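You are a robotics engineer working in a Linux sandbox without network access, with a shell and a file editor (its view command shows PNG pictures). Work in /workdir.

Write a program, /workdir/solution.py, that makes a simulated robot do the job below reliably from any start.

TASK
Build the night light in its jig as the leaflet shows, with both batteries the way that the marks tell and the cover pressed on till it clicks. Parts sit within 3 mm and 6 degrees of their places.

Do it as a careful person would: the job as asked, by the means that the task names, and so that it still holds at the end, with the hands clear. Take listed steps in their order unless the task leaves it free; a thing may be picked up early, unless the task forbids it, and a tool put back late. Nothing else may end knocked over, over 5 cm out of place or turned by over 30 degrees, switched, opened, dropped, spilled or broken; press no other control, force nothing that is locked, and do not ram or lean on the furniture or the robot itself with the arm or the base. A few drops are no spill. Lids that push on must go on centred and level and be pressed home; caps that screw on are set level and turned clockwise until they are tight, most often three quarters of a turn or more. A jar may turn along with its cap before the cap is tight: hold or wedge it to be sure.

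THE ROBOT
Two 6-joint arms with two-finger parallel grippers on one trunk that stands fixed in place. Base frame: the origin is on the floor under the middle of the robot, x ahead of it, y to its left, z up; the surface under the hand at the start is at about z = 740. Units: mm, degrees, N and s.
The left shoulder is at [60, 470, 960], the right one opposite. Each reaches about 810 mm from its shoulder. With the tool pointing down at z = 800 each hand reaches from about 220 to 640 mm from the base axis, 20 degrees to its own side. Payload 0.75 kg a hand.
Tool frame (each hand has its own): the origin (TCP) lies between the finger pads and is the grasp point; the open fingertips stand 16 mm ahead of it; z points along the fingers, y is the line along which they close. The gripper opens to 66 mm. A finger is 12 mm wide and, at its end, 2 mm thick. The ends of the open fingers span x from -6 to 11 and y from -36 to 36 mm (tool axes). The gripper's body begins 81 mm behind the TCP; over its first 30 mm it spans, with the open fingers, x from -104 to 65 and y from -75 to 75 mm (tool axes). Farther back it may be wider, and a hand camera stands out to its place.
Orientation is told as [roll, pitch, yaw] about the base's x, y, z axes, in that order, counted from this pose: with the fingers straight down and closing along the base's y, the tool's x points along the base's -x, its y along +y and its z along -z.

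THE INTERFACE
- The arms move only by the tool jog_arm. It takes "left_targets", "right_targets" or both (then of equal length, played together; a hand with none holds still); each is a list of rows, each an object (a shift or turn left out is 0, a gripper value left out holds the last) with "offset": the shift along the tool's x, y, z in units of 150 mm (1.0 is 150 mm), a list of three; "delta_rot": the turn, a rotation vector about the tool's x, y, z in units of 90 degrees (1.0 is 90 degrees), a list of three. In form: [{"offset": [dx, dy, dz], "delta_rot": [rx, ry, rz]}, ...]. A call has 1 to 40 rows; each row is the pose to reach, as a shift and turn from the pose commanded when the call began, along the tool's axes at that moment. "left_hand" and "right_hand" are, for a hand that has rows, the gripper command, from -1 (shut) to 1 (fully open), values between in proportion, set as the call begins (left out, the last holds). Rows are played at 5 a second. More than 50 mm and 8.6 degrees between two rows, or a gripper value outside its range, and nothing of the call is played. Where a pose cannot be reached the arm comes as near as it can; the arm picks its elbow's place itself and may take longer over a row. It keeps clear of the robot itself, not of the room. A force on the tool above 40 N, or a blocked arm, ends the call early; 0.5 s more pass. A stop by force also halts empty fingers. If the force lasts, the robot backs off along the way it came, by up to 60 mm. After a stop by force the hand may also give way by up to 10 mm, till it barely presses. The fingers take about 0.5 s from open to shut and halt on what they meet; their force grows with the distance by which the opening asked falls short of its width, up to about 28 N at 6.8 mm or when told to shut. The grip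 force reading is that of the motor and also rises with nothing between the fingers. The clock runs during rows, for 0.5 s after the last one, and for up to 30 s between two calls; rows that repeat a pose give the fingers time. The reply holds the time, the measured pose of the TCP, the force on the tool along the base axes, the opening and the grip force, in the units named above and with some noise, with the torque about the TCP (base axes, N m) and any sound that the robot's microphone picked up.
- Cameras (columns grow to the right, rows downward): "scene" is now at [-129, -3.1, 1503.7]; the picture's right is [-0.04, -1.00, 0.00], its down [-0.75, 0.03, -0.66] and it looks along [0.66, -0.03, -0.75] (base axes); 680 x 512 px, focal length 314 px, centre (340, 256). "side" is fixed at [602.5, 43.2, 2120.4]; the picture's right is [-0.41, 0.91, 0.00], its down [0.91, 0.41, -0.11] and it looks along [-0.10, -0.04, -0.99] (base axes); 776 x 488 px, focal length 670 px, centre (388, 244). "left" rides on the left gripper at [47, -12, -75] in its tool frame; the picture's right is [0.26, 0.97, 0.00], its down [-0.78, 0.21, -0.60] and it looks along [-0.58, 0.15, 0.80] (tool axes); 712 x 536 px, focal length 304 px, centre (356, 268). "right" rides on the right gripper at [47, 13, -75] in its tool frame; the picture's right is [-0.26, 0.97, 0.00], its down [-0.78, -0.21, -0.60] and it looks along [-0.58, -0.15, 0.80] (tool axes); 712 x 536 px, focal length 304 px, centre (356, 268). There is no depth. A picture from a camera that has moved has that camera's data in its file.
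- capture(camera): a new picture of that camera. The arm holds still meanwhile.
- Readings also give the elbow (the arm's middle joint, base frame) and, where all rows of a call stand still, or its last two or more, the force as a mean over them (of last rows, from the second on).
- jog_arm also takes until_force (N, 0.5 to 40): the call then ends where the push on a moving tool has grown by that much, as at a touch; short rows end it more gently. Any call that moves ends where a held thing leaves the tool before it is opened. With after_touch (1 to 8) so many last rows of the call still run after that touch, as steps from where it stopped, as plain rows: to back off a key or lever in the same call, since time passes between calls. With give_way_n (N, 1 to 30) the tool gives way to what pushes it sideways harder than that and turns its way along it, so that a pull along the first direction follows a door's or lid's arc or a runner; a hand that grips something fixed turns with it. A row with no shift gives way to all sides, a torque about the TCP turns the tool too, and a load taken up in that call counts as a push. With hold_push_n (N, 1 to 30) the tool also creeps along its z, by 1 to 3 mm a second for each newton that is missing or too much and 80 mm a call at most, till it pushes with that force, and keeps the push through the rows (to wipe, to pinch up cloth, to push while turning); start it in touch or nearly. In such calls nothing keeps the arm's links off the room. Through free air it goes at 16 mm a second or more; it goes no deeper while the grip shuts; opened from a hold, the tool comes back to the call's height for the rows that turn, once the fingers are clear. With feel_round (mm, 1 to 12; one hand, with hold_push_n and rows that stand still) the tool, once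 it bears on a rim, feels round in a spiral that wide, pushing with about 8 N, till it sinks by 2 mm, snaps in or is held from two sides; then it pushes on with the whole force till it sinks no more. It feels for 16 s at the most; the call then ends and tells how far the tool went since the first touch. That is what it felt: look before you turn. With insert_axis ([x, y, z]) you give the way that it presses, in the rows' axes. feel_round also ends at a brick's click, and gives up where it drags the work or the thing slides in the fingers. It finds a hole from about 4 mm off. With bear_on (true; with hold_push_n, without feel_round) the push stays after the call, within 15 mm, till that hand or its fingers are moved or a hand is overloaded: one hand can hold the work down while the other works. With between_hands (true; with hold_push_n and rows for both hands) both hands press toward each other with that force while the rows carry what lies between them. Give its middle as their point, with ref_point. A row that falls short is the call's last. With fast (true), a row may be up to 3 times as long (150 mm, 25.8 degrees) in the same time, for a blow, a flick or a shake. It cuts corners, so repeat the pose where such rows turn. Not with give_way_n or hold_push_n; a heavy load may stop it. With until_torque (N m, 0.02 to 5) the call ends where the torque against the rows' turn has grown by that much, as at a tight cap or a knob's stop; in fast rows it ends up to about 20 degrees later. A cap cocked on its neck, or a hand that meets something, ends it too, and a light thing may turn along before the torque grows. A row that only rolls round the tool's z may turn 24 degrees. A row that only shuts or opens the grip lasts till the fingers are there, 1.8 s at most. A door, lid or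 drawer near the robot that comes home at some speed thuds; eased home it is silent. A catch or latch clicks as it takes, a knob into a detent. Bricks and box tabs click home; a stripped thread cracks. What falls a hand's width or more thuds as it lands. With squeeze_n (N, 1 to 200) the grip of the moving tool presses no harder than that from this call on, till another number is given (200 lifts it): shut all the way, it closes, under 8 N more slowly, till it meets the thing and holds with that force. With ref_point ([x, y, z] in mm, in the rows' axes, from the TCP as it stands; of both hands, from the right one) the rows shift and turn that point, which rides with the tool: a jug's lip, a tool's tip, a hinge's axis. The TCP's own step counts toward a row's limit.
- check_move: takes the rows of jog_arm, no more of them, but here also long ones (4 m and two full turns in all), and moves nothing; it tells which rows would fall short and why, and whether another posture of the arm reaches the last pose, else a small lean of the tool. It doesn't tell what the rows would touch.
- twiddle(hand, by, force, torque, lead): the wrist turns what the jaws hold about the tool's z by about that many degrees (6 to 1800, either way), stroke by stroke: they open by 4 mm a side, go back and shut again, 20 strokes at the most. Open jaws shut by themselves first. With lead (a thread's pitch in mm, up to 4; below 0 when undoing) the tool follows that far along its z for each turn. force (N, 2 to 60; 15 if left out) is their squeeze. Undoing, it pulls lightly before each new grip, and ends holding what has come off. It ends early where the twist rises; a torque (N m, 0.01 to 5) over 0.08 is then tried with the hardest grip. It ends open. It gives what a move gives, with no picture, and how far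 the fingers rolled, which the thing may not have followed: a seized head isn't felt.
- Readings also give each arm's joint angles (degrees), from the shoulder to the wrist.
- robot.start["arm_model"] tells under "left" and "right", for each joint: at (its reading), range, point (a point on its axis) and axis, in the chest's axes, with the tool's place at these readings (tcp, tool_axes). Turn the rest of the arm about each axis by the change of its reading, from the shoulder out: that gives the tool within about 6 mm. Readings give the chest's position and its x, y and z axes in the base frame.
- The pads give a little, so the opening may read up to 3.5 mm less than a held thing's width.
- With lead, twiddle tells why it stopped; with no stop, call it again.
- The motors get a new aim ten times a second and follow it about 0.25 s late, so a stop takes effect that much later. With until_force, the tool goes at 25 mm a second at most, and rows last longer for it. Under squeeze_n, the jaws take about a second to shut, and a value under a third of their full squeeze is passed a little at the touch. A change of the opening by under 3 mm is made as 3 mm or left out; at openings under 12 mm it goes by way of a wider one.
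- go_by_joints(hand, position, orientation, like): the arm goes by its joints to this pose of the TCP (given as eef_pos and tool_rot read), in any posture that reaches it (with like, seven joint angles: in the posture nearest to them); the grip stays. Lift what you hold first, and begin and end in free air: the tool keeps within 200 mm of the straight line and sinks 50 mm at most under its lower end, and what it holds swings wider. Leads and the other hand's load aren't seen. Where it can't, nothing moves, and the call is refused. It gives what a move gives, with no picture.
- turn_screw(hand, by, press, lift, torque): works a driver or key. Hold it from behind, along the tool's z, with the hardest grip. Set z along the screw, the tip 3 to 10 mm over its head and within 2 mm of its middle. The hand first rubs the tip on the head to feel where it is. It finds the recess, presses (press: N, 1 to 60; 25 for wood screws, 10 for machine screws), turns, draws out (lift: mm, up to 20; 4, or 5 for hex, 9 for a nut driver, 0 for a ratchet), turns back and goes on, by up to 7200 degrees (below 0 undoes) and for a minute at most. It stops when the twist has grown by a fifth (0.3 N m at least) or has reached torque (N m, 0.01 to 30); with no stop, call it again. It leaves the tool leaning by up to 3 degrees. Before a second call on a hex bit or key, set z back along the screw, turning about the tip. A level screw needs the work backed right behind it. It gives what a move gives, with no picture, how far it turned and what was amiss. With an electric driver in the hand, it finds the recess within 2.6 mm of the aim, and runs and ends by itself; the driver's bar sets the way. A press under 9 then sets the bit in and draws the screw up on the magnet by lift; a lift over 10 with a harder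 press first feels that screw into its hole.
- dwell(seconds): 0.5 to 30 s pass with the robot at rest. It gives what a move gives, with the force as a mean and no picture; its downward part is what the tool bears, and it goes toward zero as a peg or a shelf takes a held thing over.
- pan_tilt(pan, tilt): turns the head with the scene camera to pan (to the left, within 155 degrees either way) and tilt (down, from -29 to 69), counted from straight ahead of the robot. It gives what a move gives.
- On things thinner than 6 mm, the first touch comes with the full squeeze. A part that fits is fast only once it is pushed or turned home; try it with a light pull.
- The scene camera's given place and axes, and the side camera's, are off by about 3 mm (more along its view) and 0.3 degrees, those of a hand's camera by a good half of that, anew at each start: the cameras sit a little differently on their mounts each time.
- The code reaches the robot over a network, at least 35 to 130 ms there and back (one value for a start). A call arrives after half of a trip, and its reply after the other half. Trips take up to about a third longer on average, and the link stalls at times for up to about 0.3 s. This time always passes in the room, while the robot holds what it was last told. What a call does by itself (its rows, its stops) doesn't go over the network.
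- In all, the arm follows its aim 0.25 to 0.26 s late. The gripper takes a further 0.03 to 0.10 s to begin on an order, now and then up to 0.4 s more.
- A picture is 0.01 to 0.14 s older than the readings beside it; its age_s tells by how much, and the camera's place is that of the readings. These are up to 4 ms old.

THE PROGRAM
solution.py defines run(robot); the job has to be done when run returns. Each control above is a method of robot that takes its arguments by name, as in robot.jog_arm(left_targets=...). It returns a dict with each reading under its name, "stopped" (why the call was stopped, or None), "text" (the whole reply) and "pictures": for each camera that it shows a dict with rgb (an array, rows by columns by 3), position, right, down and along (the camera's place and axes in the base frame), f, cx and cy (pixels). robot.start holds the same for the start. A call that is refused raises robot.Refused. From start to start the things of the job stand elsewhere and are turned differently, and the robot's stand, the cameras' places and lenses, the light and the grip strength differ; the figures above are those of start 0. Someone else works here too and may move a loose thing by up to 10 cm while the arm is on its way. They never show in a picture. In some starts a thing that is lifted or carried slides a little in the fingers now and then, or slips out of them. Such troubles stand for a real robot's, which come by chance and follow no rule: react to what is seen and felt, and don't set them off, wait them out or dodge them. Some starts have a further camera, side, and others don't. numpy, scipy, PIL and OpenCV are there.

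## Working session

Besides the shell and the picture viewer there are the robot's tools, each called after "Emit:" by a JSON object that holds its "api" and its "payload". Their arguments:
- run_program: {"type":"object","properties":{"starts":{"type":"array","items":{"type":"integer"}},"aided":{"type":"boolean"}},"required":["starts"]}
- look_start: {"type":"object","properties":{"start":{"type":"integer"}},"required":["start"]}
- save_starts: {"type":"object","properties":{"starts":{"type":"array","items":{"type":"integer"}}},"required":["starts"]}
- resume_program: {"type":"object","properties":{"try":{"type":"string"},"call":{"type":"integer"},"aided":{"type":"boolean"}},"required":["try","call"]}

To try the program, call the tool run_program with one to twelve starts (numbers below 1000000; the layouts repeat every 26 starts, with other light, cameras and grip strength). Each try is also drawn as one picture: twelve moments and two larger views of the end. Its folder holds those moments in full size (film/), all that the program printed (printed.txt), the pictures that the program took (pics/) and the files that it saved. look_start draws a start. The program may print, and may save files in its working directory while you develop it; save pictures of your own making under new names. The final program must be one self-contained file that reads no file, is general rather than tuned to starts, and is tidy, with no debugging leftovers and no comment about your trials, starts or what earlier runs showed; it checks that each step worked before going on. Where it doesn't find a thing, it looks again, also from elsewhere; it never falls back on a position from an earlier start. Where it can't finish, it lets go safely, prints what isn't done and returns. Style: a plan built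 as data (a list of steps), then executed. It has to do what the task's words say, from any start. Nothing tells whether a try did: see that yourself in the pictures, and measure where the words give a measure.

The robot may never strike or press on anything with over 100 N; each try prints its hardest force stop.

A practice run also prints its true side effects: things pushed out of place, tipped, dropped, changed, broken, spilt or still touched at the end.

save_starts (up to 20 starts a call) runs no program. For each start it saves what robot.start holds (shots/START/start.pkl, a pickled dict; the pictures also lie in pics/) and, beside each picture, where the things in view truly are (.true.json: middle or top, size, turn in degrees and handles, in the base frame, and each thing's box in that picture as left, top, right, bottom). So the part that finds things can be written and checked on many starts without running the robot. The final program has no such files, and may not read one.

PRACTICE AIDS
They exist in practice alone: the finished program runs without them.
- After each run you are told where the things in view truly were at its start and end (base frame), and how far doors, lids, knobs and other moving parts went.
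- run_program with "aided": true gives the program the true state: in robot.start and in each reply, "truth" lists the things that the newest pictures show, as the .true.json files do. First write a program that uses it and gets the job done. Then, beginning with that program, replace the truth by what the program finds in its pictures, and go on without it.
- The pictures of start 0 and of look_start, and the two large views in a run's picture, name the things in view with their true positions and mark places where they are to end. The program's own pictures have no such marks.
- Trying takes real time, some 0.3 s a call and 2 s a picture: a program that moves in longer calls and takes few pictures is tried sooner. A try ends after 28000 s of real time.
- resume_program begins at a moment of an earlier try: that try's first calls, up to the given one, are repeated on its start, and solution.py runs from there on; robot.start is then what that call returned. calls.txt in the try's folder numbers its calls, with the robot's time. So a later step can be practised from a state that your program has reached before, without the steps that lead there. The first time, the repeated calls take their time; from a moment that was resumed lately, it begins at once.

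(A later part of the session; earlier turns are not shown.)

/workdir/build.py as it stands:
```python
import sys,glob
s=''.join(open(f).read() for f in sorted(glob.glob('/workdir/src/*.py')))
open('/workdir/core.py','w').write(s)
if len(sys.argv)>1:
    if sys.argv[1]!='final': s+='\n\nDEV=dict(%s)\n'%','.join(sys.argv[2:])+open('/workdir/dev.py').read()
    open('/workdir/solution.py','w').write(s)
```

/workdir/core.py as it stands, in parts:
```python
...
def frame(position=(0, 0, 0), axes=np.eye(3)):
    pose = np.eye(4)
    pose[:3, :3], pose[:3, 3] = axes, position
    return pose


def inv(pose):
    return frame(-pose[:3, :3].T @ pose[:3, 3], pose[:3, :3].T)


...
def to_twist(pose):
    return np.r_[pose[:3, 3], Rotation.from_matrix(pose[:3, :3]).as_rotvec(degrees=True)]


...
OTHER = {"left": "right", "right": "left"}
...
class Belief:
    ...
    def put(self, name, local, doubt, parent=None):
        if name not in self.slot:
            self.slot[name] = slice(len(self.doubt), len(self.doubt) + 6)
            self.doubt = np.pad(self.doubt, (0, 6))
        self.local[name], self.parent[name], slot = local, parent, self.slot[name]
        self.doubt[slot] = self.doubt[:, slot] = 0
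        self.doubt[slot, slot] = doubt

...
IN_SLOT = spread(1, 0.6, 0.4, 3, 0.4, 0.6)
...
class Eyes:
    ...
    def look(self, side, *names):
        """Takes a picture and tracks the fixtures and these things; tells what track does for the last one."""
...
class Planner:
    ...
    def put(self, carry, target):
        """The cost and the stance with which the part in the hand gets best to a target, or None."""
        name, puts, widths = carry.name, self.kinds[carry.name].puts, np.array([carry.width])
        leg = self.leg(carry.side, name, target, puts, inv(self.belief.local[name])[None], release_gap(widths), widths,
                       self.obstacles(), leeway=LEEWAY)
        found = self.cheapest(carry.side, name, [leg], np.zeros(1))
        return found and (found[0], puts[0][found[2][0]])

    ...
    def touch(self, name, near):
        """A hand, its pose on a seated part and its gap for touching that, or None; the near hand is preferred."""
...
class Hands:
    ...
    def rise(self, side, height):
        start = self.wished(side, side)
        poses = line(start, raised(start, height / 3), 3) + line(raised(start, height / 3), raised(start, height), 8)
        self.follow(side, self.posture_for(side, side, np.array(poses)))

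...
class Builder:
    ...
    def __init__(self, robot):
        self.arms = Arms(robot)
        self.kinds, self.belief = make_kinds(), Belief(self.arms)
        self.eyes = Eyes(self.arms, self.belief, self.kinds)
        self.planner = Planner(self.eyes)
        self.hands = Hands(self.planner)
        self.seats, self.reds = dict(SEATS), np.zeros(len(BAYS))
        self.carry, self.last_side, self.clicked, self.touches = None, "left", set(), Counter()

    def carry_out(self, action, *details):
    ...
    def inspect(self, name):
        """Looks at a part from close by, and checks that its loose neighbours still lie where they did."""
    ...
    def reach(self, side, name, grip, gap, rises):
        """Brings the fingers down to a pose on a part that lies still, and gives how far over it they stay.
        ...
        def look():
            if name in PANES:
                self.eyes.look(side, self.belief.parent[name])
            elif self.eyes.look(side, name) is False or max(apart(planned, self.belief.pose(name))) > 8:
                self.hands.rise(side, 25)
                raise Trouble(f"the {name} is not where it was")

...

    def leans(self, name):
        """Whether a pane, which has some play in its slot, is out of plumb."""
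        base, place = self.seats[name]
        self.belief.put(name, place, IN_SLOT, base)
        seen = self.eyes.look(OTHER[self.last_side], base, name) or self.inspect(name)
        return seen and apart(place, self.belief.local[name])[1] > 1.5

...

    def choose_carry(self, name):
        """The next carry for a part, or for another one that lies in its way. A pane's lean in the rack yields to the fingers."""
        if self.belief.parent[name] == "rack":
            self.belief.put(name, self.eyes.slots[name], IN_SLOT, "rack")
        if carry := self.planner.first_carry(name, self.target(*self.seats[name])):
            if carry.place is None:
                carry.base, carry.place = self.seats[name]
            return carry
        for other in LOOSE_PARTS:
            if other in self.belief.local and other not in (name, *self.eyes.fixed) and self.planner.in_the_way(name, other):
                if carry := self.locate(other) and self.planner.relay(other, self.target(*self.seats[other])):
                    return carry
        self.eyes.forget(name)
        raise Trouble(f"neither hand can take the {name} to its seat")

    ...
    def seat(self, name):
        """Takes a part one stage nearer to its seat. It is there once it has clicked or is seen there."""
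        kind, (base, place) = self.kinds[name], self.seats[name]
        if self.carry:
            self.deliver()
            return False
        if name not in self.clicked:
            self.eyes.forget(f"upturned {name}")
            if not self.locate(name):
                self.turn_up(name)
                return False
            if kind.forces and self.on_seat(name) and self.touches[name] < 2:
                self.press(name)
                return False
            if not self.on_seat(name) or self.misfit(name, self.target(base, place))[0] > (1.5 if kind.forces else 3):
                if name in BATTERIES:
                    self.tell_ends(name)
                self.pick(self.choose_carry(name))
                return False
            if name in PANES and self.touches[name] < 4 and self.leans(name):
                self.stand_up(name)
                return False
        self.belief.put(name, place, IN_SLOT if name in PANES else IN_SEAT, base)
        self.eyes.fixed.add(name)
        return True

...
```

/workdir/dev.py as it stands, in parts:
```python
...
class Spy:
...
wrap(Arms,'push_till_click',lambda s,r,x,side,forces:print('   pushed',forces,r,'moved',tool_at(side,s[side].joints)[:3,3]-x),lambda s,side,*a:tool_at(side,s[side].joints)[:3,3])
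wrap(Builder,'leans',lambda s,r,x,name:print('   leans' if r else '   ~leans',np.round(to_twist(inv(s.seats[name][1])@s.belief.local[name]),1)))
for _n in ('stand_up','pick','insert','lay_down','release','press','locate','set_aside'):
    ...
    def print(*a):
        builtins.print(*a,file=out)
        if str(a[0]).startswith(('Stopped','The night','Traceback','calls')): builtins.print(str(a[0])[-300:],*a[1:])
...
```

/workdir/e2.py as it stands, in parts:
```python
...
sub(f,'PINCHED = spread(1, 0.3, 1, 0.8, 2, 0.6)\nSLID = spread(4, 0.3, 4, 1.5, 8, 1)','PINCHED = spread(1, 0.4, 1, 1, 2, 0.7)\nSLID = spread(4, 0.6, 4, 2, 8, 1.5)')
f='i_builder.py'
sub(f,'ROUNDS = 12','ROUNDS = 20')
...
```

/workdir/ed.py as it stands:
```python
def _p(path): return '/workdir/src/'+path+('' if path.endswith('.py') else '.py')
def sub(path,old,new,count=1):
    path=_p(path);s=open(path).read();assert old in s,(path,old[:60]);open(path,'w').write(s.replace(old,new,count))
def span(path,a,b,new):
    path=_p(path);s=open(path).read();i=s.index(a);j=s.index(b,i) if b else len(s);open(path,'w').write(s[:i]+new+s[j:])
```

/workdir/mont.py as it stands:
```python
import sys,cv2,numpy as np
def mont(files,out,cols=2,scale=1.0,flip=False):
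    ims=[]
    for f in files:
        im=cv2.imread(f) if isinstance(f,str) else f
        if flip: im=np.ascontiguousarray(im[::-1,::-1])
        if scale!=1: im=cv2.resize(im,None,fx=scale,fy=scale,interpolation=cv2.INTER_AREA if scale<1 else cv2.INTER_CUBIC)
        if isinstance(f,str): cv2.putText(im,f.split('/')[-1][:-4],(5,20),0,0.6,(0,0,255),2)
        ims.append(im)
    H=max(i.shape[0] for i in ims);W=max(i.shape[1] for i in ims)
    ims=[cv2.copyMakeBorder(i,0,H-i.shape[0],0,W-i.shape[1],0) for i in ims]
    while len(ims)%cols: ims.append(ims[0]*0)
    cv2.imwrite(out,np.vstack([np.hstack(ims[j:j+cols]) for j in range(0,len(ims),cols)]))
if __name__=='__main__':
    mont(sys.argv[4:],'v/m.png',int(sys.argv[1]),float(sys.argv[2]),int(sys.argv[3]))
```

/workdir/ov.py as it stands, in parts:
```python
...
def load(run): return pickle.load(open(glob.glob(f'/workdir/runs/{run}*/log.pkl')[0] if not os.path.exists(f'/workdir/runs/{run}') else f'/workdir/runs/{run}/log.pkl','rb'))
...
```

```bash
cd /workdir && grep -v "^ look" runs/038_start118/dev.txt | cut -c1-200 | head -60; sed -n '/== 10 seat/,$p' runs/034_start110/dev.txt | grep "leans\|stand_up\|trim"; sed -n '/== 10 seat/,$p' runs/034_start112/dev.txt | grep "leans\|stand_up\|trim"; sed -n '/== 10 seat/,$p' runs/034_start118/dev.txt | grep "leans\|stand_up\|trim"
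```

```text
resumed at call 328
== 0 seat sun pane #328
 - locate #328
   ~travel #329 right [ 613. -321.  876.] q [12. 31. 86. 18. 33. 29.]
    ~0 sun pane True 0.94 of 141 s0.4 moved [ 0.1  0.  -0.  -0.1  0.  -0. ] vs truth [ 3.4 15.2 -0.6] 0.6
   plan sun pane right w3/45 cost 16.1 along 27 z 108 lean -54 cam up roll 6  (0 s)
 - pick #330
   ~travel #332 right [ 658. -328.  909.] q [-2. 60. 35. 54. 86. 79.]
   ~trim [ 31.4   4.9 -25.6  -0.1  -0.4   0.2]
   ~trim [ 32.5   4.8 -23.4  -0.1  -0.1  -0. ]
   ~trim [ 4.9  0.9 -4.6 -0.1  0.  -0.1]
   gap 1.8 F 32.7 off plan [ 1.1 -0.  -1.5  0.  -0.2  0. ]
 - insert #342
   ~travel #343 right [603. -75. 945.] q [ 23.  62.  25.  51.  73. 104.]
   ~travel #344 left [550.  53. 917.] q [37. 44. 56. 16. 52. 10.]
   misfit 3 over 48.4 beside 5.5 [-0.3  6.9 47.6  0.1 -0.6  0.6] vs truth [ 0.1 15.4  0. ] 1.8
    ~4 sun pane True 0.96 of 72 s0.6 moved [ 2.5  0.8 -0.   0.4 -0.6 -0.1] vs truth [ 0.5 13.6  0. ] 1.7
   ~trim [ 1.8 -0.9 36.6 -0.4 -0.5  0.2]
    ~6 sun pane True 0.97 of 61 s1.6 moved [-0.8  0.4  0.2  0.1  0.3 -0.2] vs truth [ 0.7 12.5 -0.1] 1.2
   ~trim [ 0.7  3.9 20.   0.7 -0.1 -0.4]
    ?8 sun pane True 0.48 of 57 s2.8 / 0.91 of 57 s0.5 moved [ 5.5 -0.5 -3.  -0.2 -3.2  0.1] vs truth [-0.6 13.1  0. ] 0.7
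   peck [-0.2 -0.   0.3 -0.1  0.2  0.1]
    ~10 sun pane True 0.97 of 53 s0.3 moved [-0.5  0.  -0.2  0.1  0.2  0. ] vs truth [-0.8 13.4 -0.7] 1.3
   misfit 11 over 0.5 beside 0.9 [-0.6 -0.6  0.2 -0.1  0.4  0.1] vs truth [-1.3 13.4 -0.7] 1.4
 - release #357
 - locate #359
    ~12 sun pane True 0.95 of 53 s1.2 moved [-0.3  0.1 -0.6  1.7  0.3 -0.2] vs truth [-0.8 13.3 -0.2] 1.2
   misfit 13 over 0.4 beside 1.1 [-1.1 -0.1 -0.2  3.6  0.9 -0. ] vs truth [-0.8 13.3 -0.2] 1.2
   misfit 13 over 0.4 beside 1.1 [-1.1 -0.1 -0.2  3.6  0.9 -0. ] vs truth [-0.8 13.3 -0.2] 1.2
   misfit 13 over 0.4 beside 1.1 [-1.1 -0.1 -0.2  3.6  0.9 -0. ] vs truth [-0.8 13.3 -0.2] 1.2
    ~14 sun pane True 0.95 of 55 s1.4 moved [-0.4  0.1  0.   3.8  0.1 -0.1] vs truth [-1.  13.5 -0. ] 1.1
   leans [-0.4  0.1  0.   3.8  0.1 -0.1]
 - stand_up #362
   ~travel #364 right [602. -54. 966.] q [23. 59. 38. 73. 66. 85.]
   ~trim [23.7  2.3 -8.3 -0.1 -0.2 -0.1]
   ~trim [15.6  1.9 -5.5  0.  -0.1 -0. ]
    ?17 jig True 0.69 of 109 s0.4 / 0.78 of 129 s0.6 moved [1.5 0.2 0.3 0.1 0.  0. ] vs truth [-0.8 13.8  0.6] 1.1
   ~trim [10.3  0.9 -3.2 -0.2  0.  -0.4]
 - locate #375
    ~18 sun pane True 0.96 of 55 s0.3 moved [-0.2  0.   0.  -0.1  0.1  0. ] vs truth [-0.5 13.4  0.2] 1.2
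    ~19 sun pane True 0.87 of 57 s0.6 moved [-0.  -0.2 -0.  -0.2  0.1 -0.2] vs truth [-0.5 13.3  0.1] 1.0
   misfit 19 over 0.1 beside 0.4 [-0.2 -0.2 -0.  -0.2  0.1 -0.2] vs truth [-0.5 13.3  0.1] 1.0
   misfit 19 over 0.1 beside 0.4 [-0.2 -0.2 -0.  -0.2  0.1 -0.2] vs truth [-0.5 13.3  0.1] 1.0
   misfit 19 over 0.1 beside 0.4 [-0.2 -0.2 -0.  -0.2  0.1 -0.2] vs truth [-0.5 13.3  0.1] 1.0
    ~20 sun pane True 0.98 of 55 s0.3 moved [-0.2  0.   0.  -0.1  0.1  0. ] vs truth [-0.5 13.5  0.2] 1.2
   ~leans [-0.2  0.   0.  -0.1  0.1  0. ]
== 1 withdraw #378
   ~travel #379 left [ 418.  470. 1036.] q [ 0.  0. 95.  0. 85.  0.]
   ~travel #380 right [ 420. -471. 1038.] q [ 0.  0. 95.  0. 85.  0.]
The night light is built.
calls 380 pictures 21 real 114 cpu 6 MB 154
   ~trim [ 32.3   2.1 -23.6   0.2  -0.3   0.1]
   ~trim [ 34.7   3.6 -25.4  -0.2  -0.2  -0.3]
   ~trim [ 6.9  0.3 -4.3 -0.1  0.2  0.3]
   ~trim [ 1.3  4.6 48.6  0.6  0.  -0.1]
   ~trim [ 0.8 -2.2 17.3 -0.8 -0.6  0.2]
   leans [ 0.2  0.1 -0.   4.   0.2  0.2]
 - stand_up #339
   ~trim [ 25.2   4.6 -10.1   0.2   0.1  -0.2]
   ~trim [10.1  2.5 -5.3 -0.2 -0.6  0.5]
   ~trim [ 6.1 -0.  -3.2  0.2 -0.1 -0.1]
   leans [ 0.4 -0.   0.2 -1.6  0.1  0.1]
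 - stand_up #354
   ~trim [ 8.6  2.4 -4.9  0.2 -0.9  1.1]
   ~trim [14.3  4.  -6.1 -0.2 -0.  -0.3]
   ~trim [ 8.3  1.7 -3.8 -0.1  0.1 -0.5]
   ~leans [0.4 0.  0.1 0.  0.1 0.2]
   ~trim [ 27.    4.3 -30.4  -0.2  -0.2   0.2]
   ~trim [ 28.    4.1 -30.7   0.    0.   -0.2]
   ~trim [ 3.1 -0.3 -3.7  0.3 -0.1  0.1]
   ~trim [ 1.2  0.8 39.9  0.  -0.5  0.2]
   ~trim [-0.2  1.6 19.9  0.2  0.1  0.2]
   leans [-0.2  0.1 -0.   3.9  0.1  0.1]
 - stand_up #339
   ~trim [24.5  1.4 -7.6 -0.4 -0.3 -0.4]
   ~trim [19.   0.7 -5.3  0.1  0.1 -0.4]
   ~trim [ 9.6  0.4 -2.5  0.2 -0.1  0.2]
   leans [-0.3  0.1  0.   3.7  0.1  0.1]
 - stand_up #355
   ~trim [24.9  3.1 -9.4 -0.1 -0.2 -0.5]
   ~trim [17.6  1.7 -6.9 -0.3 -0.1 -0.3]
   ~trim [ 6.5  0.5 -2.5  0.1 -0.2  0.7]
   ~leans [-0.2  0.1  0.  -0.2  0.1  0.1]
   ~trim [ 24.8   5.2 -32.4  -0.5  -0.4   0.3]
   ~trim [ 27.9   3.4 -30.1   0.1  -0.3  -0.3]
   ~trim [ 4.2 -0.1 -3.4  0.2  0.1 -0.1]
   ~trim [ 2.4  3.3 40.9  0.4 -0.3 -0.3]
   ~trim [-0.3  0.3 18.7  0.1 -0.2  0.2]
   leans [-0.2  0.1  0.   2.7  0.2  0. ]
 - stand_up #350
   ~trim [20.2  1.1 -7.8  0.2 -0.6  0.4]
   ~trim [15.4  0.3 -3.9  0.1  0.1 -0.3]
   ~trim [ 9.5  1.7 -3.5 -0.3 -0.  -0.3]
   leans [-0.2  0.1  0.   3.8  0.2  0.1]
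 - stand_up #365
   ~trim [26.2  2.2 -9.4 -0.2 -0.3 -0.6]
   ~trim [16.5  1.4 -5.2  0.1  0.1  0.3]
   ~trim [10.   1.4 -3.3 -0.1 -0.  -0.2]
   leans [-0.2  0.1  0.   3.7  0.2  0.1]
 - stand_up #380
   ~trim [24.3  2.7 -8.7 -0.4 -0.4 -0.2]
   ~trim [16.9  1.5 -5.6 -0.2  0.1 -0.2]
   ~trim [10.5  0.3 -3.3  0.4  0.1 -0.4]
   ~leans [-0.1  0.   0.  -0.3  0.1  0. ]
```

```bash
cd /workdir && cat t_lean2.py; cat > t_lean5.py <<'E'
from ov import *
for a in sys.argv[1:]:
    run,first=a.split(':');D=load(run)
    print(run)
    for n,k,kw,o in D['calls']:
        if n<int(first): continue
        t={x['name']:x for x in o.get('truth') or []}
        if 'sun pane' in t and 'right_hand' in kw or 'sun pane' in t and 'right_eef_pos' in o and o['right_eef_pos'][1]>-200:
            print(' ',n,k[:4],'pane',t['sun pane']['centre'],'tcp',o['right_eef_pos'],'gap',o['right_finger_gap'],kw.get('right_hand',''))
E
python t_lean5.py 034_start112:345 034_start118:356 | cut -c1-130
```

```text
import pickle,glob,sys,numpy as np
for a in sys.argv[1:]:
    run,name=a.split(':')
    L=pickle.load(open(f'runs/{run}/log.pkl','rb'));last=None;print(a)
    seq=sorted([(c[0],c[3].get('truth'),c[1]+str(c[2])[:30]) for c in L['calls']]+[(l['n'],l['truth'],'look %d %s'%(i,l['side'])) for i,l in enumerate(L['looks'])],key=lambda x:x[0])
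    for n,t,w in seq:
        for x in t or []:
            if name in x['name'] and (k:=(x['centre'],x['tilt'],x['yaw'],x['foot_top_z']))!=last: last=k;print('  ',n,w,k)
034_start112
  345 jog_ pane [598.0, -50.0, 852.0] tcp [601.7, -62.3, 935.0] gap 33.8 
  347 jog_ pane [598.0, -50.0, 852.0] tcp [602.2, -62.7, 925.5] gap 33.8 
  348 jog_ pane [598.0, -50.0, 852.0] tcp [603.5, -63.5, 918.6] gap 33.8 
  349 jog_ pane [598.0, -50.0, 852.0] tcp [603.5, -63.8, 915.5] gap 33.8 
  350 jog_ pane [602.0, -50.0, 852.0] tcp [602.7, -63.6, 911.3] gap 5.9 -0.8484848484848485
  351 jog_ pane [598.0, -50.0, 852.0] tcp [602.2, -63.6, 910.0] gap 33.8 0.030303030303030276
  352 jog_ pane [598.0, -50.0, 852.0] tcp [601.6, -64.4, 958.4] gap 33.8 
  356 jog_ pane [598.0, -50.0, 852.0] tcp [602.4, -65.0, 960.5] gap 33.8 
  358 jog_ pane [598.0, -50.0, 852.0] tcp [603.4, -64.4, 941.9] gap 33.8 
  360 jog_ pane [598.0, -50.0, 852.0] tcp [602.6, -64.3, 934.3] gap 33.8 
  362 jog_ pane [598.0, -50.0, 852.0] tcp [602.2, -63.6, 922.5] gap 33.8 
  363 jog_ pane [598.0, -50.0, 852.0] tcp [602.4, -63.5, 915.0] gap 33.8 
  364 jog_ pane [602.0, -50.0, 852.0] tcp [602.4, -63.4, 915.0] gap 5.8 -0.8484848484848485
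  365 jog_ pane [601.0, -50.0, 852.0] tcp [602.4, -63.3, 914.9] gap 33.8 0.030303030303030276
  366 jog_ pane [602.0, -50.0, 852.0] tcp [602.0, -63.0, 961.9] gap 33.8 
  370 jog_ pane [602.0, -50.0, 852.0] tcp [601.8, -62.7, 965.8] gap 33.8 
034_start118
  356 jog_ pane [599.0, -50.0, 852.0] tcp [585.6, -53.0, 912.8] gap 33.9 
  358 jog_ pane [599.0, -50.0, 852.0] tcp [586.9, -54.3, 907.4] gap 33.9 
  359 jog_ pane [599.0, -50.0, 852.0] tcp [586.3, -54.3, 897.6] gap 33.9 
  360 jog_ pane [602.0, -50.0, 852.0] tcp [586.3, -54.2, 897.5] gap 5.9 -0.8484848484848485
  361 jog_ pane [597.0, -50.0, 852.0] tcp [586.3, -54.2, 897.2] gap 33.9 0.030303030303030276
  362 jog_ pane [597.0, -50.0, 852.0] tcp [586.5, -54.8, 943.2] gap 33.9 
  366 jog_ pane [597.0, -50.0, 852.0] tcp [586.9, -55.1, 942.4] gap 33.9 
  368 jog_ pane [597.0, -50.0, 852.0] tcp [586.5, -55.0, 924.7] gap 33.9 
  370 jog_ pane [597.0, -50.0, 852.0] tcp [586.0, -54.0, 914.4] gap 33.9 
  372 jog_ pane [597.0, -50.0, 852.0] tcp [586.3, -54.2, 907.8] gap 33.9 
  373 jog_ pane [597.0, -50.0, 852.0] tcp [585.3, -54.1, 899.8] gap 33.9 
  374 jog_ pane [597.0, -50.0, 852.0] tcp [585.0, -54.5, 896.2] gap 33.9 
  375 jog_ pane [601.0, -50.0, 852.0] tcp [585.2, -54.2, 896.3] gap 5.6 -0.8484848484848485
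  376 jog_ pane [597.0, -50.0, 852.0] tcp [585.2, -54.7, 893.7] gap 33.6 0.030303030303030276
  377 jog_ pane [597.0, -50.0, 852.0] tcp [585.1, -55.3, 941.3] gap 33.6 
  381 jog_ pane [597.0, -50.0, 852.0] tcp [587.3, -54.8, 946.1] gap 33.6 
  383 jog_ pane [597.0, -50.0, 852.0] tcp [587.2, -54.7, 922.7] gap 33.6 
  385 jog_ pane [597.0, -50.0, 852.0] tcp [586.0, -54.1, 914.9] gap 33.6 
  387 jog_ pane [597.0, -50.0, 852.0] tcp [585.0, -54.2, 908.2] gap 33.6 
  388 jog_ pane [597.0, -50.0, 852.0] tcp [585.3, -54.0, 900.8] gap 33.6 
  389 jog_ pane [597.0, -50.0, 852.0] tcp [585.0, -54.0, 895.1] gap 33.6 
  390 jog_ pane [601.0, -50.0, 852.0] tcp [585.0, -53.9, 894.3] gap 5.2 -0.8484848484848485
  391 jog_ pane [602.0, -50.0, 852.0] tcp [585.0, -53.9, 894.2] gap 34.3 0.030303030303030276
  392 jog_ pane [602.0, -50.0, 852.0] tcp [584.7, -55.2, 941.6] gap 34.3 
  396 jog_ pane [602.0, -50.0, 852.0] tcp [585.2, -55.1, 944.1] gap 34.3 
```

```bash
cd /workdir && python - <<'E'
from ed import *
span('i_builder','    def leans(self, name):','    def choose_carry','''    def lean(self, name):
        """Which way a pane, which has some play in its slot, is out of plumb: 1 to the front, -1 to the back, or 0."""
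        base, place = self.seats[name]
        self.belief.put(name, place, IN_SLOT, base)
        seen = self.eyes.look(OTHER[self.last_side], base, name) or self.inspect(name)
        roll = to_twist(inv(place) @ self.belief.local[name])[3]
        return np.sign(roll) if seen and abs(roll) > 1.5 else 0

    def stand_up(self, name, lean):
        """Closes the fingers loosely round the top of a pane and opens them again, each time 1 mm farther against its lean."""
        base, place = self.seats[name]
        self.touches[name] += 1
        self.nudges[name] += lean
        self.belief.put(name, place @ frame(self.nudges[name] * Y), IN_SLOT, base)
        if touch := self.planner.touch(name, self.last_side):
            side, grip, gap = touch
            self.reach(side, name, grip, gap, (24, 16, 8))
            for width in (5, gap):
                self.hands.grip(side, width)
            self.hands.rise(side, self.kinds[name].headroom)
        self.belief.put(name, place, IN_SLOT, base)

''')
sub('i_builder','''self.touches[name] < 4 and self.leans(name):
                self.stand_up(name)''','''self.touches[name] < 7 and (lean := self.lean(name)):
                self.stand_up(name, lean)''')
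sub('i_builder','''        self.carry, self.last_side, self.clicked, self.touches = None, "left", set(), Counter()
''','''        self.carry, self.last_side, self.clicked = None, "left", set()
        self.touches, self.nudges = Counter(), Counter()
''')
E
sed -i "s/wrap(Builder,'leans'/wrap(Builder,'lean'/" dev.py; grep -n "look 125 " runs/034_start118/dev.txt; grep -n "look 118 " runs/034_start112/dev.txt; grep -n -B8 "stand_up #339" runs/034_start110/dev.txt | grep look; python build.py dev "resume=('034_start118',125)"
```

```text
465: look 125 (#349) right
438: look 118 (#338) right
432- look 118 (#338) right
436- look 119 (#339) left
```

Emit:
{"api": "resume_program", "payload": {"try": "034_start118", "call": 349, "aided": true}}

```text
start 118: the program ran to its end; ended at 775 s after 109 calls; force stops 1, the hardest at 40 N; side effects: none; picture: runs/039_start118/film.png
truly, at the start (base frame, mm): light bar middle [600.0, 210.0, 759.0], turned -90.0 degrees; meadow pane middle [535.0, -300.0, 776.0], turned -90.0 degrees; mountain pane middle [600.0, -300.0, 795.0], turned -90.0 degrees; sun pane middle [665.0, -300.0, 814.0], turned -90.0 degrees; battery middle [446.0, -53.0, 747.0], turned 100.0 degrees; battery middle [662.0, 211.0, 755.0], turned -12.0 degrees; wooden cover middle [454.0, 207.0, 766.0], turned 73.0 degrees; night light chassis middle [590.0, -50.0, 764.0], turned -90.0 degrees
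truly, at the end (base frame, mm): meadow pane middle [578.0, -50.0, 815.0], turned -90.0 degrees; mountain pane middle [590.0, -50.0, 834.0], turned -90.0 degrees; sun pane middle [602.0, -50.0, 852.0], turned -90.0 degrees; wooden cover middle [590.0, -50.0, 775.0], turned 90.0 degrees
The night light is built.
calls 458 pictures 44 real 212 cpu 16 MB 206
```

```bash
cd /workdir && grep "lean\|stand_up\|TROUBLE" runs/039_start118/dev.txt; python t_lean5.py 039_start118:350 | grep -B1 -A1 "\-0.848" | cut -c1-110; python build.py dev "resume=('034_start112',118)"
```

```text
   leans [-0.3  0.1  0.   2.6  0.2  0. ]
 - stand_up #352
   leans [-0.   0.   0.  -2.6  0.1  0.1]
 - stand_up #367
   leans [-0.   0.   0.  -4.1  0.1  0. ]
 - stand_up #382
   leans [ 0.   0.   0.  -2.7  0.1 -0. ]
 - stand_up #397
   leans [-0.3  0.1  0.   3.7  0.1  0.1]
 - stand_up #412
   leans [-0.3  0.1  0.   3.6  0.1  0.1]
 - stand_up #427
   leans [-0.3  0.1  0.   3.6  0.1  0.1]
 - stand_up #442
  361 jog_ pane [599.0, -50.0, 852.0] tcp [586.0, -54.2, 894.9] gap 33.9 
  362 jog_ pane [601.0, -50.0, 852.0] tcp [586.0, -54.3, 894.9] gap 5.9 -0.8484848484848485
  363 jog_ pane [605.0, -50.0, 852.0] tcp [586.0, -54.3, 894.8] gap 33.9 0.030303030303030276
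--
  376 jog_ pane [605.0, -50.0, 852.0] tcp [585.8, -53.9, 894.5] gap 33.9 
  377 jog_ pane [601.0, -50.0, 852.0] tcp [585.6, -53.9, 893.2] gap 5.6 -0.8484848484848485
  378 jog_ pane [606.0, -50.0, 852.0] tcp [585.7, -53.9, 893.1] gap 33.6 0.030303030303030276
--
  391 jog_ pane [606.0, -50.0, 852.0] tcp [584.6, -54.0, 898.2] gap 33.6 
  392 jog_ pane [601.0, -50.0, 852.0] tcp [584.5, -53.8, 897.2] gap 5.2 -0.8484848484848485
  393 jog_ pane [605.0, -50.0, 852.0] tcp [583.6, -54.4, 892.3] gap 34.3 0.030303030303030276
--
  406 jog_ pane [605.0, -50.0, 852.0] tcp [584.1, -48.1, 897.5] gap 34.3 
  407 jog_ pane [600.0, -50.0, 852.0] tcp [584.0, -47.9, 896.3] gap 4.5 -0.8484848484848485
  408 jog_ pane [597.0, -50.0, 852.0] tcp [584.0, -47.8, 896.1] gap 34.3 0.030303030303030276
--
  421 jog_ pane [597.0, -50.0, 852.0] tcp [583.4, -48.4, 895.5] gap 34.3 
  422 jog_ pane [599.0, -50.0, 852.0] tcp [583.0, -48.3, 893.6] gap 4.9 -0.8484848484848485
  423 jog_ pane [597.0, -50.0, 852.0] tcp [583.0, -48.3, 893.6] gap 33.9 0.030303030303030276
--
  436 jog_ pane [597.0, -50.0, 852.0] tcp [584.5, -53.5, 896.1] gap 33.9 
  437 jog_ pane [601.0, -50.0, 852.0] tcp [584.6, -53.5, 894.6] gap 5.6 -0.8484848484848485
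  438 jog_ pane [597.0, -50.0, 852.0] tcp [584.7, -53.5, 894.4] gap 33.6 0.030303030303030276
--
  451 jog_ pane [597.0, -50.0, 852.0] tcp [585.8, -54.3, 897.3] gap 33.6 
  452 jog_ pane [601.0, -50.0, 852.0] tcp [585.8, -54.3, 895.0] gap 5.2 -0.8484848484848485
  453 jog_ pane [601.0, -50.0, 852.0] tcp [585.6, -54.1, 893.4] gap 33.9 0.030303030303030276
```

Emit:
{"api": "resume_program", "payload": {"try": "034_start112", "call": 338, "aided": true}}

```text
start 112: the program ran to its end; ended at 647 s after 20 calls; force stops 1, the hardest at 40 N; side effects: none; picture: runs/040_start112/film.png
truly, at the start (base frame, mm): light bar middle [600.0, 210.0, 759.0], turned -90.0 degrees; meadow pane middle [535.0, -300.0, 776.0], turned -90.0 degrees; mountain pane middle [600.0, -300.0, 795.0], turned -90.0 degrees; sun pane middle [665.0, -300.0, 814.0], turned -90.0 degrees; battery middle [412.0, 53.0, 747.0], turned 42.0 degrees; battery middle [437.0, -106.0, 747.0], turned 114.0 degrees; wooden cover middle [470.0, 224.0, 767.0], turned -81.0 degrees; night light chassis middle [590.0, -50.0, 764.0], turned -90.0 degrees
truly, at the end (base frame, mm): meadow pane middle [578.0, -50.0, 815.0], turned -90.0 degrees; mountain pane middle [590.0, -50.0, 834.0], turned -90.0 degrees; sun pane middle [602.0, -50.0, 852.0], turned -90.0 degrees; wooden cover middle [590.0, -50.0, 775.0], turned 90.0 degrees
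The night light is built.
calls 358 pictures 9 real 44 cpu 4 MB 186
```

```bash
cd /workdir && grep "lean\|stand_up\|TROUBLE" runs/040_start112/dev.txt; python t_lean5.py 040_start112:338 | grep -B1 -A1 "\-0.848" | cut -c1-110; python build.py dev "resume=('034_start110',118)"
```

```text
   leans [-0.3  0.1 -0.   3.8  0.1  0.1]
 - stand_up #341
   ~leans [-0.1  0.1  0.  -0.2  0.1  0. ]
  350 jog_ pane [598.0, -50.0, 852.0] tcp [602.6, -69.4, 914.0] gap 33.8 
  351 jog_ pane [602.0, -50.0, 852.0] tcp [603.1, -69.1, 914.0] gap 5.9 -0.8484848484848485
  352 jog_ pane [602.0, -50.0, 852.0] tcp [603.9, -69.4, 912.9] gap 33.8 0.030303030303030276
```

Emit:
{"api": "resume_program", "payload": {"try": "034_start110", "call": 338, "aided": true}}

```text
start 110: the program ran to its end; ended at 592 s after 22 calls; force stops 1, the hardest at 40 N; side effects: none; picture: runs/041_start110/film.png
truly, at the start (base frame, mm): light bar middle [600.0, 260.0, 759.0], turned -90.0 degrees; meadow pane middle [535.0, -250.0, 776.0], turned -90.0 degrees; mountain pane middle [600.0, -250.0, 795.0], turned -90.0 degrees; sun pane middle [665.0, -250.0, 814.0], turned -90.0 degrees; battery middle [453.0, 90.0, 747.0], turned 44.0 degrees; battery middle [473.0, -106.0, 747.0], turned 133.0 degrees; wooden cover middle [670.0, 260.0, 769.0], turned -90.0 degrees
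truly, at the end (base frame, mm): light bar middle [589.0, 0.0, 777.0], turned -90.0 degrees; meadow pane middle [578.0, 1.0, 815.0], turned -90.0 degrees; mountain pane middle [589.0, 0.0, 834.0], turned -90.0 degrees; sun pane middle [602.0, -1.0, 852.0], turned -90.0 degrees; battery middle [590.0, 29.0, 765.0], turned -90.0 degrees; battery middle [590.0, -29.0, 765.0], turned -90.0 degrees; wooden cover middle [590.0, 0.0, 775.0], turned -90.0 degrees
The night light is built.
calls 360 pictures 9 real 48 cpu 4 MB 194
```

```bash
cd /workdir && grep "lean\|stand_up\|TROUBLE" runs/041_start110/dev.txt; python t_lean5.py 041_start110:338 | grep -B1 -A1 "\-0.848" | cut -c1-110
```

```text
   leans [ 0.1  0.  -0.   4.   0.1  0.2]
 - stand_up #341
   ~leans [0.3 0.  0.1 0.  0.1 0.1]
  352 jog_ pane [597.0, -1.0, 852.0] tcp [595.7, -19.4, 908.4] gap 33.8 
  353 jog_ pane [602.0, -1.0, 852.0] tcp [595.7, -19.2, 908.5] gap 5.9 -0.8484848484848485
  354 jog_ pane [602.0, -1.0, 852.0] tcp [595.8, -19.8, 907.4] gap 33.8 0.030303030303030276
```

```bash
cd /workdir && python t_lean2.py 039_start118:sun | tail -32 | cut -c1-140; python - <<'E'
from ov import *
D=load('039_start118')
for n,k,kw,o in D['calls']:
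    if 'right_hand' in kw or n in (361,376,391,406,421,436,451): print(n,kw.get('right_hand',''),o['right_finger_gap'],o['right_finger_force'],o['right_ft_force'],o['right_torque'],o['right_tool_rot'],o['t'])
E
grep "travel.*right\|trim" runs/039_start118/dev.txt | head -20
```

```text
039_start118:sun
   350 look 0 left ([599.0, -50.0, 852.0], 3, -90.0, [785.0, 920.0])
   362 jog_arm{'right_hand': -0.848484848484 ([601.0, -50.0, 852.0], 0, -90.0, [785.0, 920.0])
   363 jog_arm{'right_hand': 0.0303030303030 ([605.0, -50.0, 852.0], 3, -90.0, [785.0, 920.0])
   377 jog_arm{'right_hand': -0.848484848484 ([601.0, -50.0, 852.0], 1, -90.0, [785.0, 920.0])
   378 jog_arm{'right_hand': 0.0303030303030 ([606.0, -50.0, 852.0], 4, -90.0, [785.0, 920.0])
   392 jog_arm{'right_hand': -0.848484848484 ([601.0, -50.0, 852.0], 1, -90.0, [785.0, 920.0])
   393 jog_arm{'right_hand': 0.0303030303030 ([605.0, -50.0, 852.0], 3, -90.0, [785.0, 920.0])
   407 jog_arm{'right_hand': -0.848484848484 ([600.0, -50.0, 852.0], 1, -90.0, [785.0, 920.0])
   408 jog_arm{'right_hand': 0.0303030303030 ([597.0, -50.0, 852.0], 4, -90.0, [785.0, 920.0])
   422 jog_arm{'right_hand': -0.848484848484 ([599.0, -50.0, 852.0], 3, -90.0, [785.0, 920.0])
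   423 jog_arm{'right_hand': 0.0303030303030 ([597.0, -50.0, 852.0], 4, -90.0, [785.0, 920.0])
   437 jog_arm{'right_hand': -0.848484848484 ([601.0, -50.0, 852.0], 1, -90.0, [785.0, 920.0])
   438 jog_arm{'right_hand': 0.0303030303030 ([597.0, -50.0, 852.0], 4, -90.0, [785.0, 920.0])
   452 jog_arm{'right_hand': -0.848484848484 ([601.0, -50.0, 852.0], 1, -90.0, [785.0, 920.0])
   454 jog_arm{} ([602.0, -50.0, 852.0], 0, -90.0, [785.0, 920.0])
353 0.030303030303030276 33.9 0.0 [13.7, 4.3, -3.2] [0.06, 0.04, 0.12] [5.3, 39.6, -81.8] 630.1
361  33.9 0.1 [-17.1, -7.3, 3.0] [-0.07, -0.05, -0.1] [15.5, 66.2, -69.3] 643.4
362 -0.8484848484848485 5.9 0.0 [-9.6, -4.1, 1.1] [-0.02, 0.05, -0.06] [15.6, 66.2, -69.2] 644.8
363 0.030303030303030276 33.9 0.0 [-7.5, -2.8, 2.4] [-0.04, 0.05, -0.05] [15.6, 66.2, -69.2] 646.2
376  33.9 0.0 [-4.6, -1.6, 3.1] [-0.13, 0.01, -0.11] [16.9, 66.4, -68.1] 663.6
377 -0.8484848484848485 5.6 0.0 [-8.4, -4.4, 2.6] [-0.11, 0.03, 0.01] [16.6, 66.4, -68.4] 665.0
378 0.030303030303030276 33.6 0.1 [-10.3, -3.6, 2.0] [-0.07, -0.09, -0.06] [16.6, 66.4, -68.4] 666.4
391  33.6 0.0 [3.5, 0.7, 2.3] [-0.12, 0.08, 0.06] [16.8, 66.3, -68.1] 683.4
392 -0.8484848484848485 5.2 0.1 [1.4, 1.1, 2.2] [-0.08, 0.03, -0.05] [17.5, 66.4, -67.4] 684.8
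393 0.030303030303030276 34.3 0.2 [-16.9, -6.6, 2.0] [0.08, -0.08, -0.1] [15.5, 66.3, -69.0] 686.2
406  34.3 0.0 [-3.7, -2.0, 3.2] [-0.14, 0.1, 0.0] [17.1, 66.5, -68.2] 703.4
407 -0.8484848484848485 4.5 0.1 [-3.1, -2.3, 2.3] [-0.09, 0.06, -0.01] [17.1, 66.5, -68.2] 704.7
408 0.030303030303030276 34.3 0.0 [-4.0, -2.1, 3.1] [-0.11, 0.03, 0.0] [17.1, 66.6, -68.2] 706.1
421  34.3 0.1 [-8.5, -2.9, 1.8] [-0.1, 0.05, 0.06] [16.2, 66.2, -68.5] 722.6
422 -0.8484848484848485 4.9 0.0 [-15.6, -7.1, 1.9] [-0.02, -0.06, -0.09] [15.7, 66.2, -68.9] 724.0
423 0.030303030303030276 33.9 0.0 [-9.1, -3.6, 2.4] [-0.02, 0.08, -0.07] [15.8, 66.2, -68.8] 725.4
436  33.9 0.0 [-6.2, -2.8, 2.4] [-0.11, 0.06, 0.06] [16.8, 66.6, -67.9] 740.5
437 -0.8484848484848485 5.6 0.1 [-8.1, -4.6, 2.5] [-0.09, 0.0, -0.02] [16.5, 66.6, -68.2] 741.9
438 0.030303030303030276 33.6 0.0 [-0.2, 0.1, 1.3] [-0.13, 0.05, 0.08] [17.0, 66.5, -67.7] 743.3
451  33.6 0.1 [0.2, -0.3, 2.7] [-0.13, 0.09, 0.03] [17.5, 66.0, -67.3] 758.7
452 -0.8484848484848485 5.2 0.1 [-3.9, -1.8, 2.5] [-0.1, -0.09, -0.07] [16.9, 66.2, -67.8] 760.1
453 0.030303030303030276 33.9 0.1 [-9.1, -4.4, 2.3] [-0.09, 0.01, -0.03] [16.6, 66.2, -68.1] 761.5
   ~travel #354 right [601. -54. 966.] q [23. 59. 38. 74. 66. 85.]
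   ~trim [23.6  2.9 -8.8 -0.4 -0.3 -0.1]
   ~trim [16.4  0.5 -5.4  0.1 -0.2  0.2]
   ~trim [ 8.6  0.5 -2.6 -0.1  0.1 -0.3]
   ~travel #368 right [600. -54. 961.] q [23. 59. 39. 74. 66. 85.]
   ~trim [24.4  1.7 -8.6 -0.1 -0.3 -0.2]
   ~trim [15.5  1.5 -5.3 -0.1 -0.2 -0.1]
   ~trim [ 8.3  0.9 -2.5 -0.   0.   0. ]
   ~travel #383 right [599. -55. 962.] q [23. 59. 39. 74. 66. 85.]
   ~trim [25.   1.9 -8.2 -0.  -0.2 -0.5]
   ~trim [17.1  1.6 -5.9 -0.4 -0.1 -0.1]
   ~trim [ 9.4  0.8 -2.9 -0.  -0.1  0.3]
   ~travel #398 right [597. -49. 962.] q [23. 59. 38. 73. 65. 85.]
   ~trim [22.8  1.7 -7.5  0.2 -0.4 -0.1]
   ~trim [17.2  1.6 -5.9 -0.4  0.1 -0.3]
   ~trim [ 9.4 -0.2 -3.2  0.4 -0.3 -0.1]
   ~travel #413 right [598. -49. 962.] q [23. 59. 38. 73. 65. 85.]
   ~trim [25.   2.9 -8.4 -0.4 -0.3 -0.6]
   ~trim [17.9  1.2 -5.9  0.  -0.   0.1]
   ~trim [10.8  1.  -3.7 -0.1 -0.  -0. ]
```

```bash
cd /workdir && wc -l src/*.py && cat build.py && cat sm.sh && ls runs | tail -20
```

```text
   191 src/a_geom.py
   196 src/b_things.py
   197 src/c_vision.py
   227 src/d_arms.py
   101 src/e_belief.py
   278 src/f_eyes.py
   289 src/g_planner.py
    90 src/h_hands.py
   465 src/i_builder.py
  2034 total
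import sys,glob
s=''.join(open(f).read() for f in sorted(glob.glob('/workdir/src/*.py')))
open('/workdir/core.py','w').write(s)
if len(sys.argv)>1:
    if sys.argv[1]!='final': s+='\n\nDEV=dict(%s)\n'%','.join(sys.argv[2:])+open('/workdir/dev.py').read()
    open('/workdir/solution.py','w').write(s)
#!/bin/bash
# compact summary of a run: ./sm.sh 019
for d in runs/$1*; do python - $d <<'P'
import sys,re
d=sys.argv[1];out=[];cur=''
for l in open(d+'/dev.txt'):
    l=re.sub(' +',' ',l.strip())
    if l.startswith('=='):
        if cur.strip() and ' ' in cur.strip(): out.append(cur)
        w=l.split();cur='['+(w[3][:4] if w[2]=='seat' else w[2])+']'
    elif l.startswith('plan'):
        m=re.search(r'(left|right) w(\d+)/\d+ cost ([\d.]+).*roll (\S+)',l);cur+=' %s%s'%(m[1][0].upper(),m[3].split('.')[0])+('e' if m[2]=='50' else '')+('r'+m[4] if m[4] not in('0','-0') else '')+('>rest' if 'REST' in l else '')
    elif l.startswith('peck'): cur+='.'
    elif l.startswith('pushed'): cur+=' push+' if 'True' in l else ' push-'
    elif l.startswith('TROUBLE'): cur+=' {%s}'%l[8:90]
    elif l.startswith('!#') and 'snap' not in l: cur+=' <%s>'%l[:110]
    elif l.startswith('- stand_up'): cur+=' UP'
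    elif l.startswith('- set_aside'): cur+=' ASIDE'
    elif l.startswith('search'): cur+=' srch(%s)'%' '.join(l.split()[1:-3] if 'True' in l else l.split()[1:])
    elif l.startswith('survey') and 'MISSING' in l: cur+=' MISSING(%s)'%','.join(x.split()[-2] for x in l.split(';') if 'MISSING' in x)
    elif l.startswith(('Stopped','The night','calls','Traceback')) or 'Error' in l: cur+=' | '+l[:70]
print(d[5:],' '.join(out+[cur]))
P
done
033_start95
034_start107
034_start108
034_start109
034_start110
034_start111
034_start112
034_start113
034_start116
034_start118
034_start119
034_start120
034_start121
035_start112
036_start118
037_start112
038_start118
039_start118
040_start112
041_start110
```

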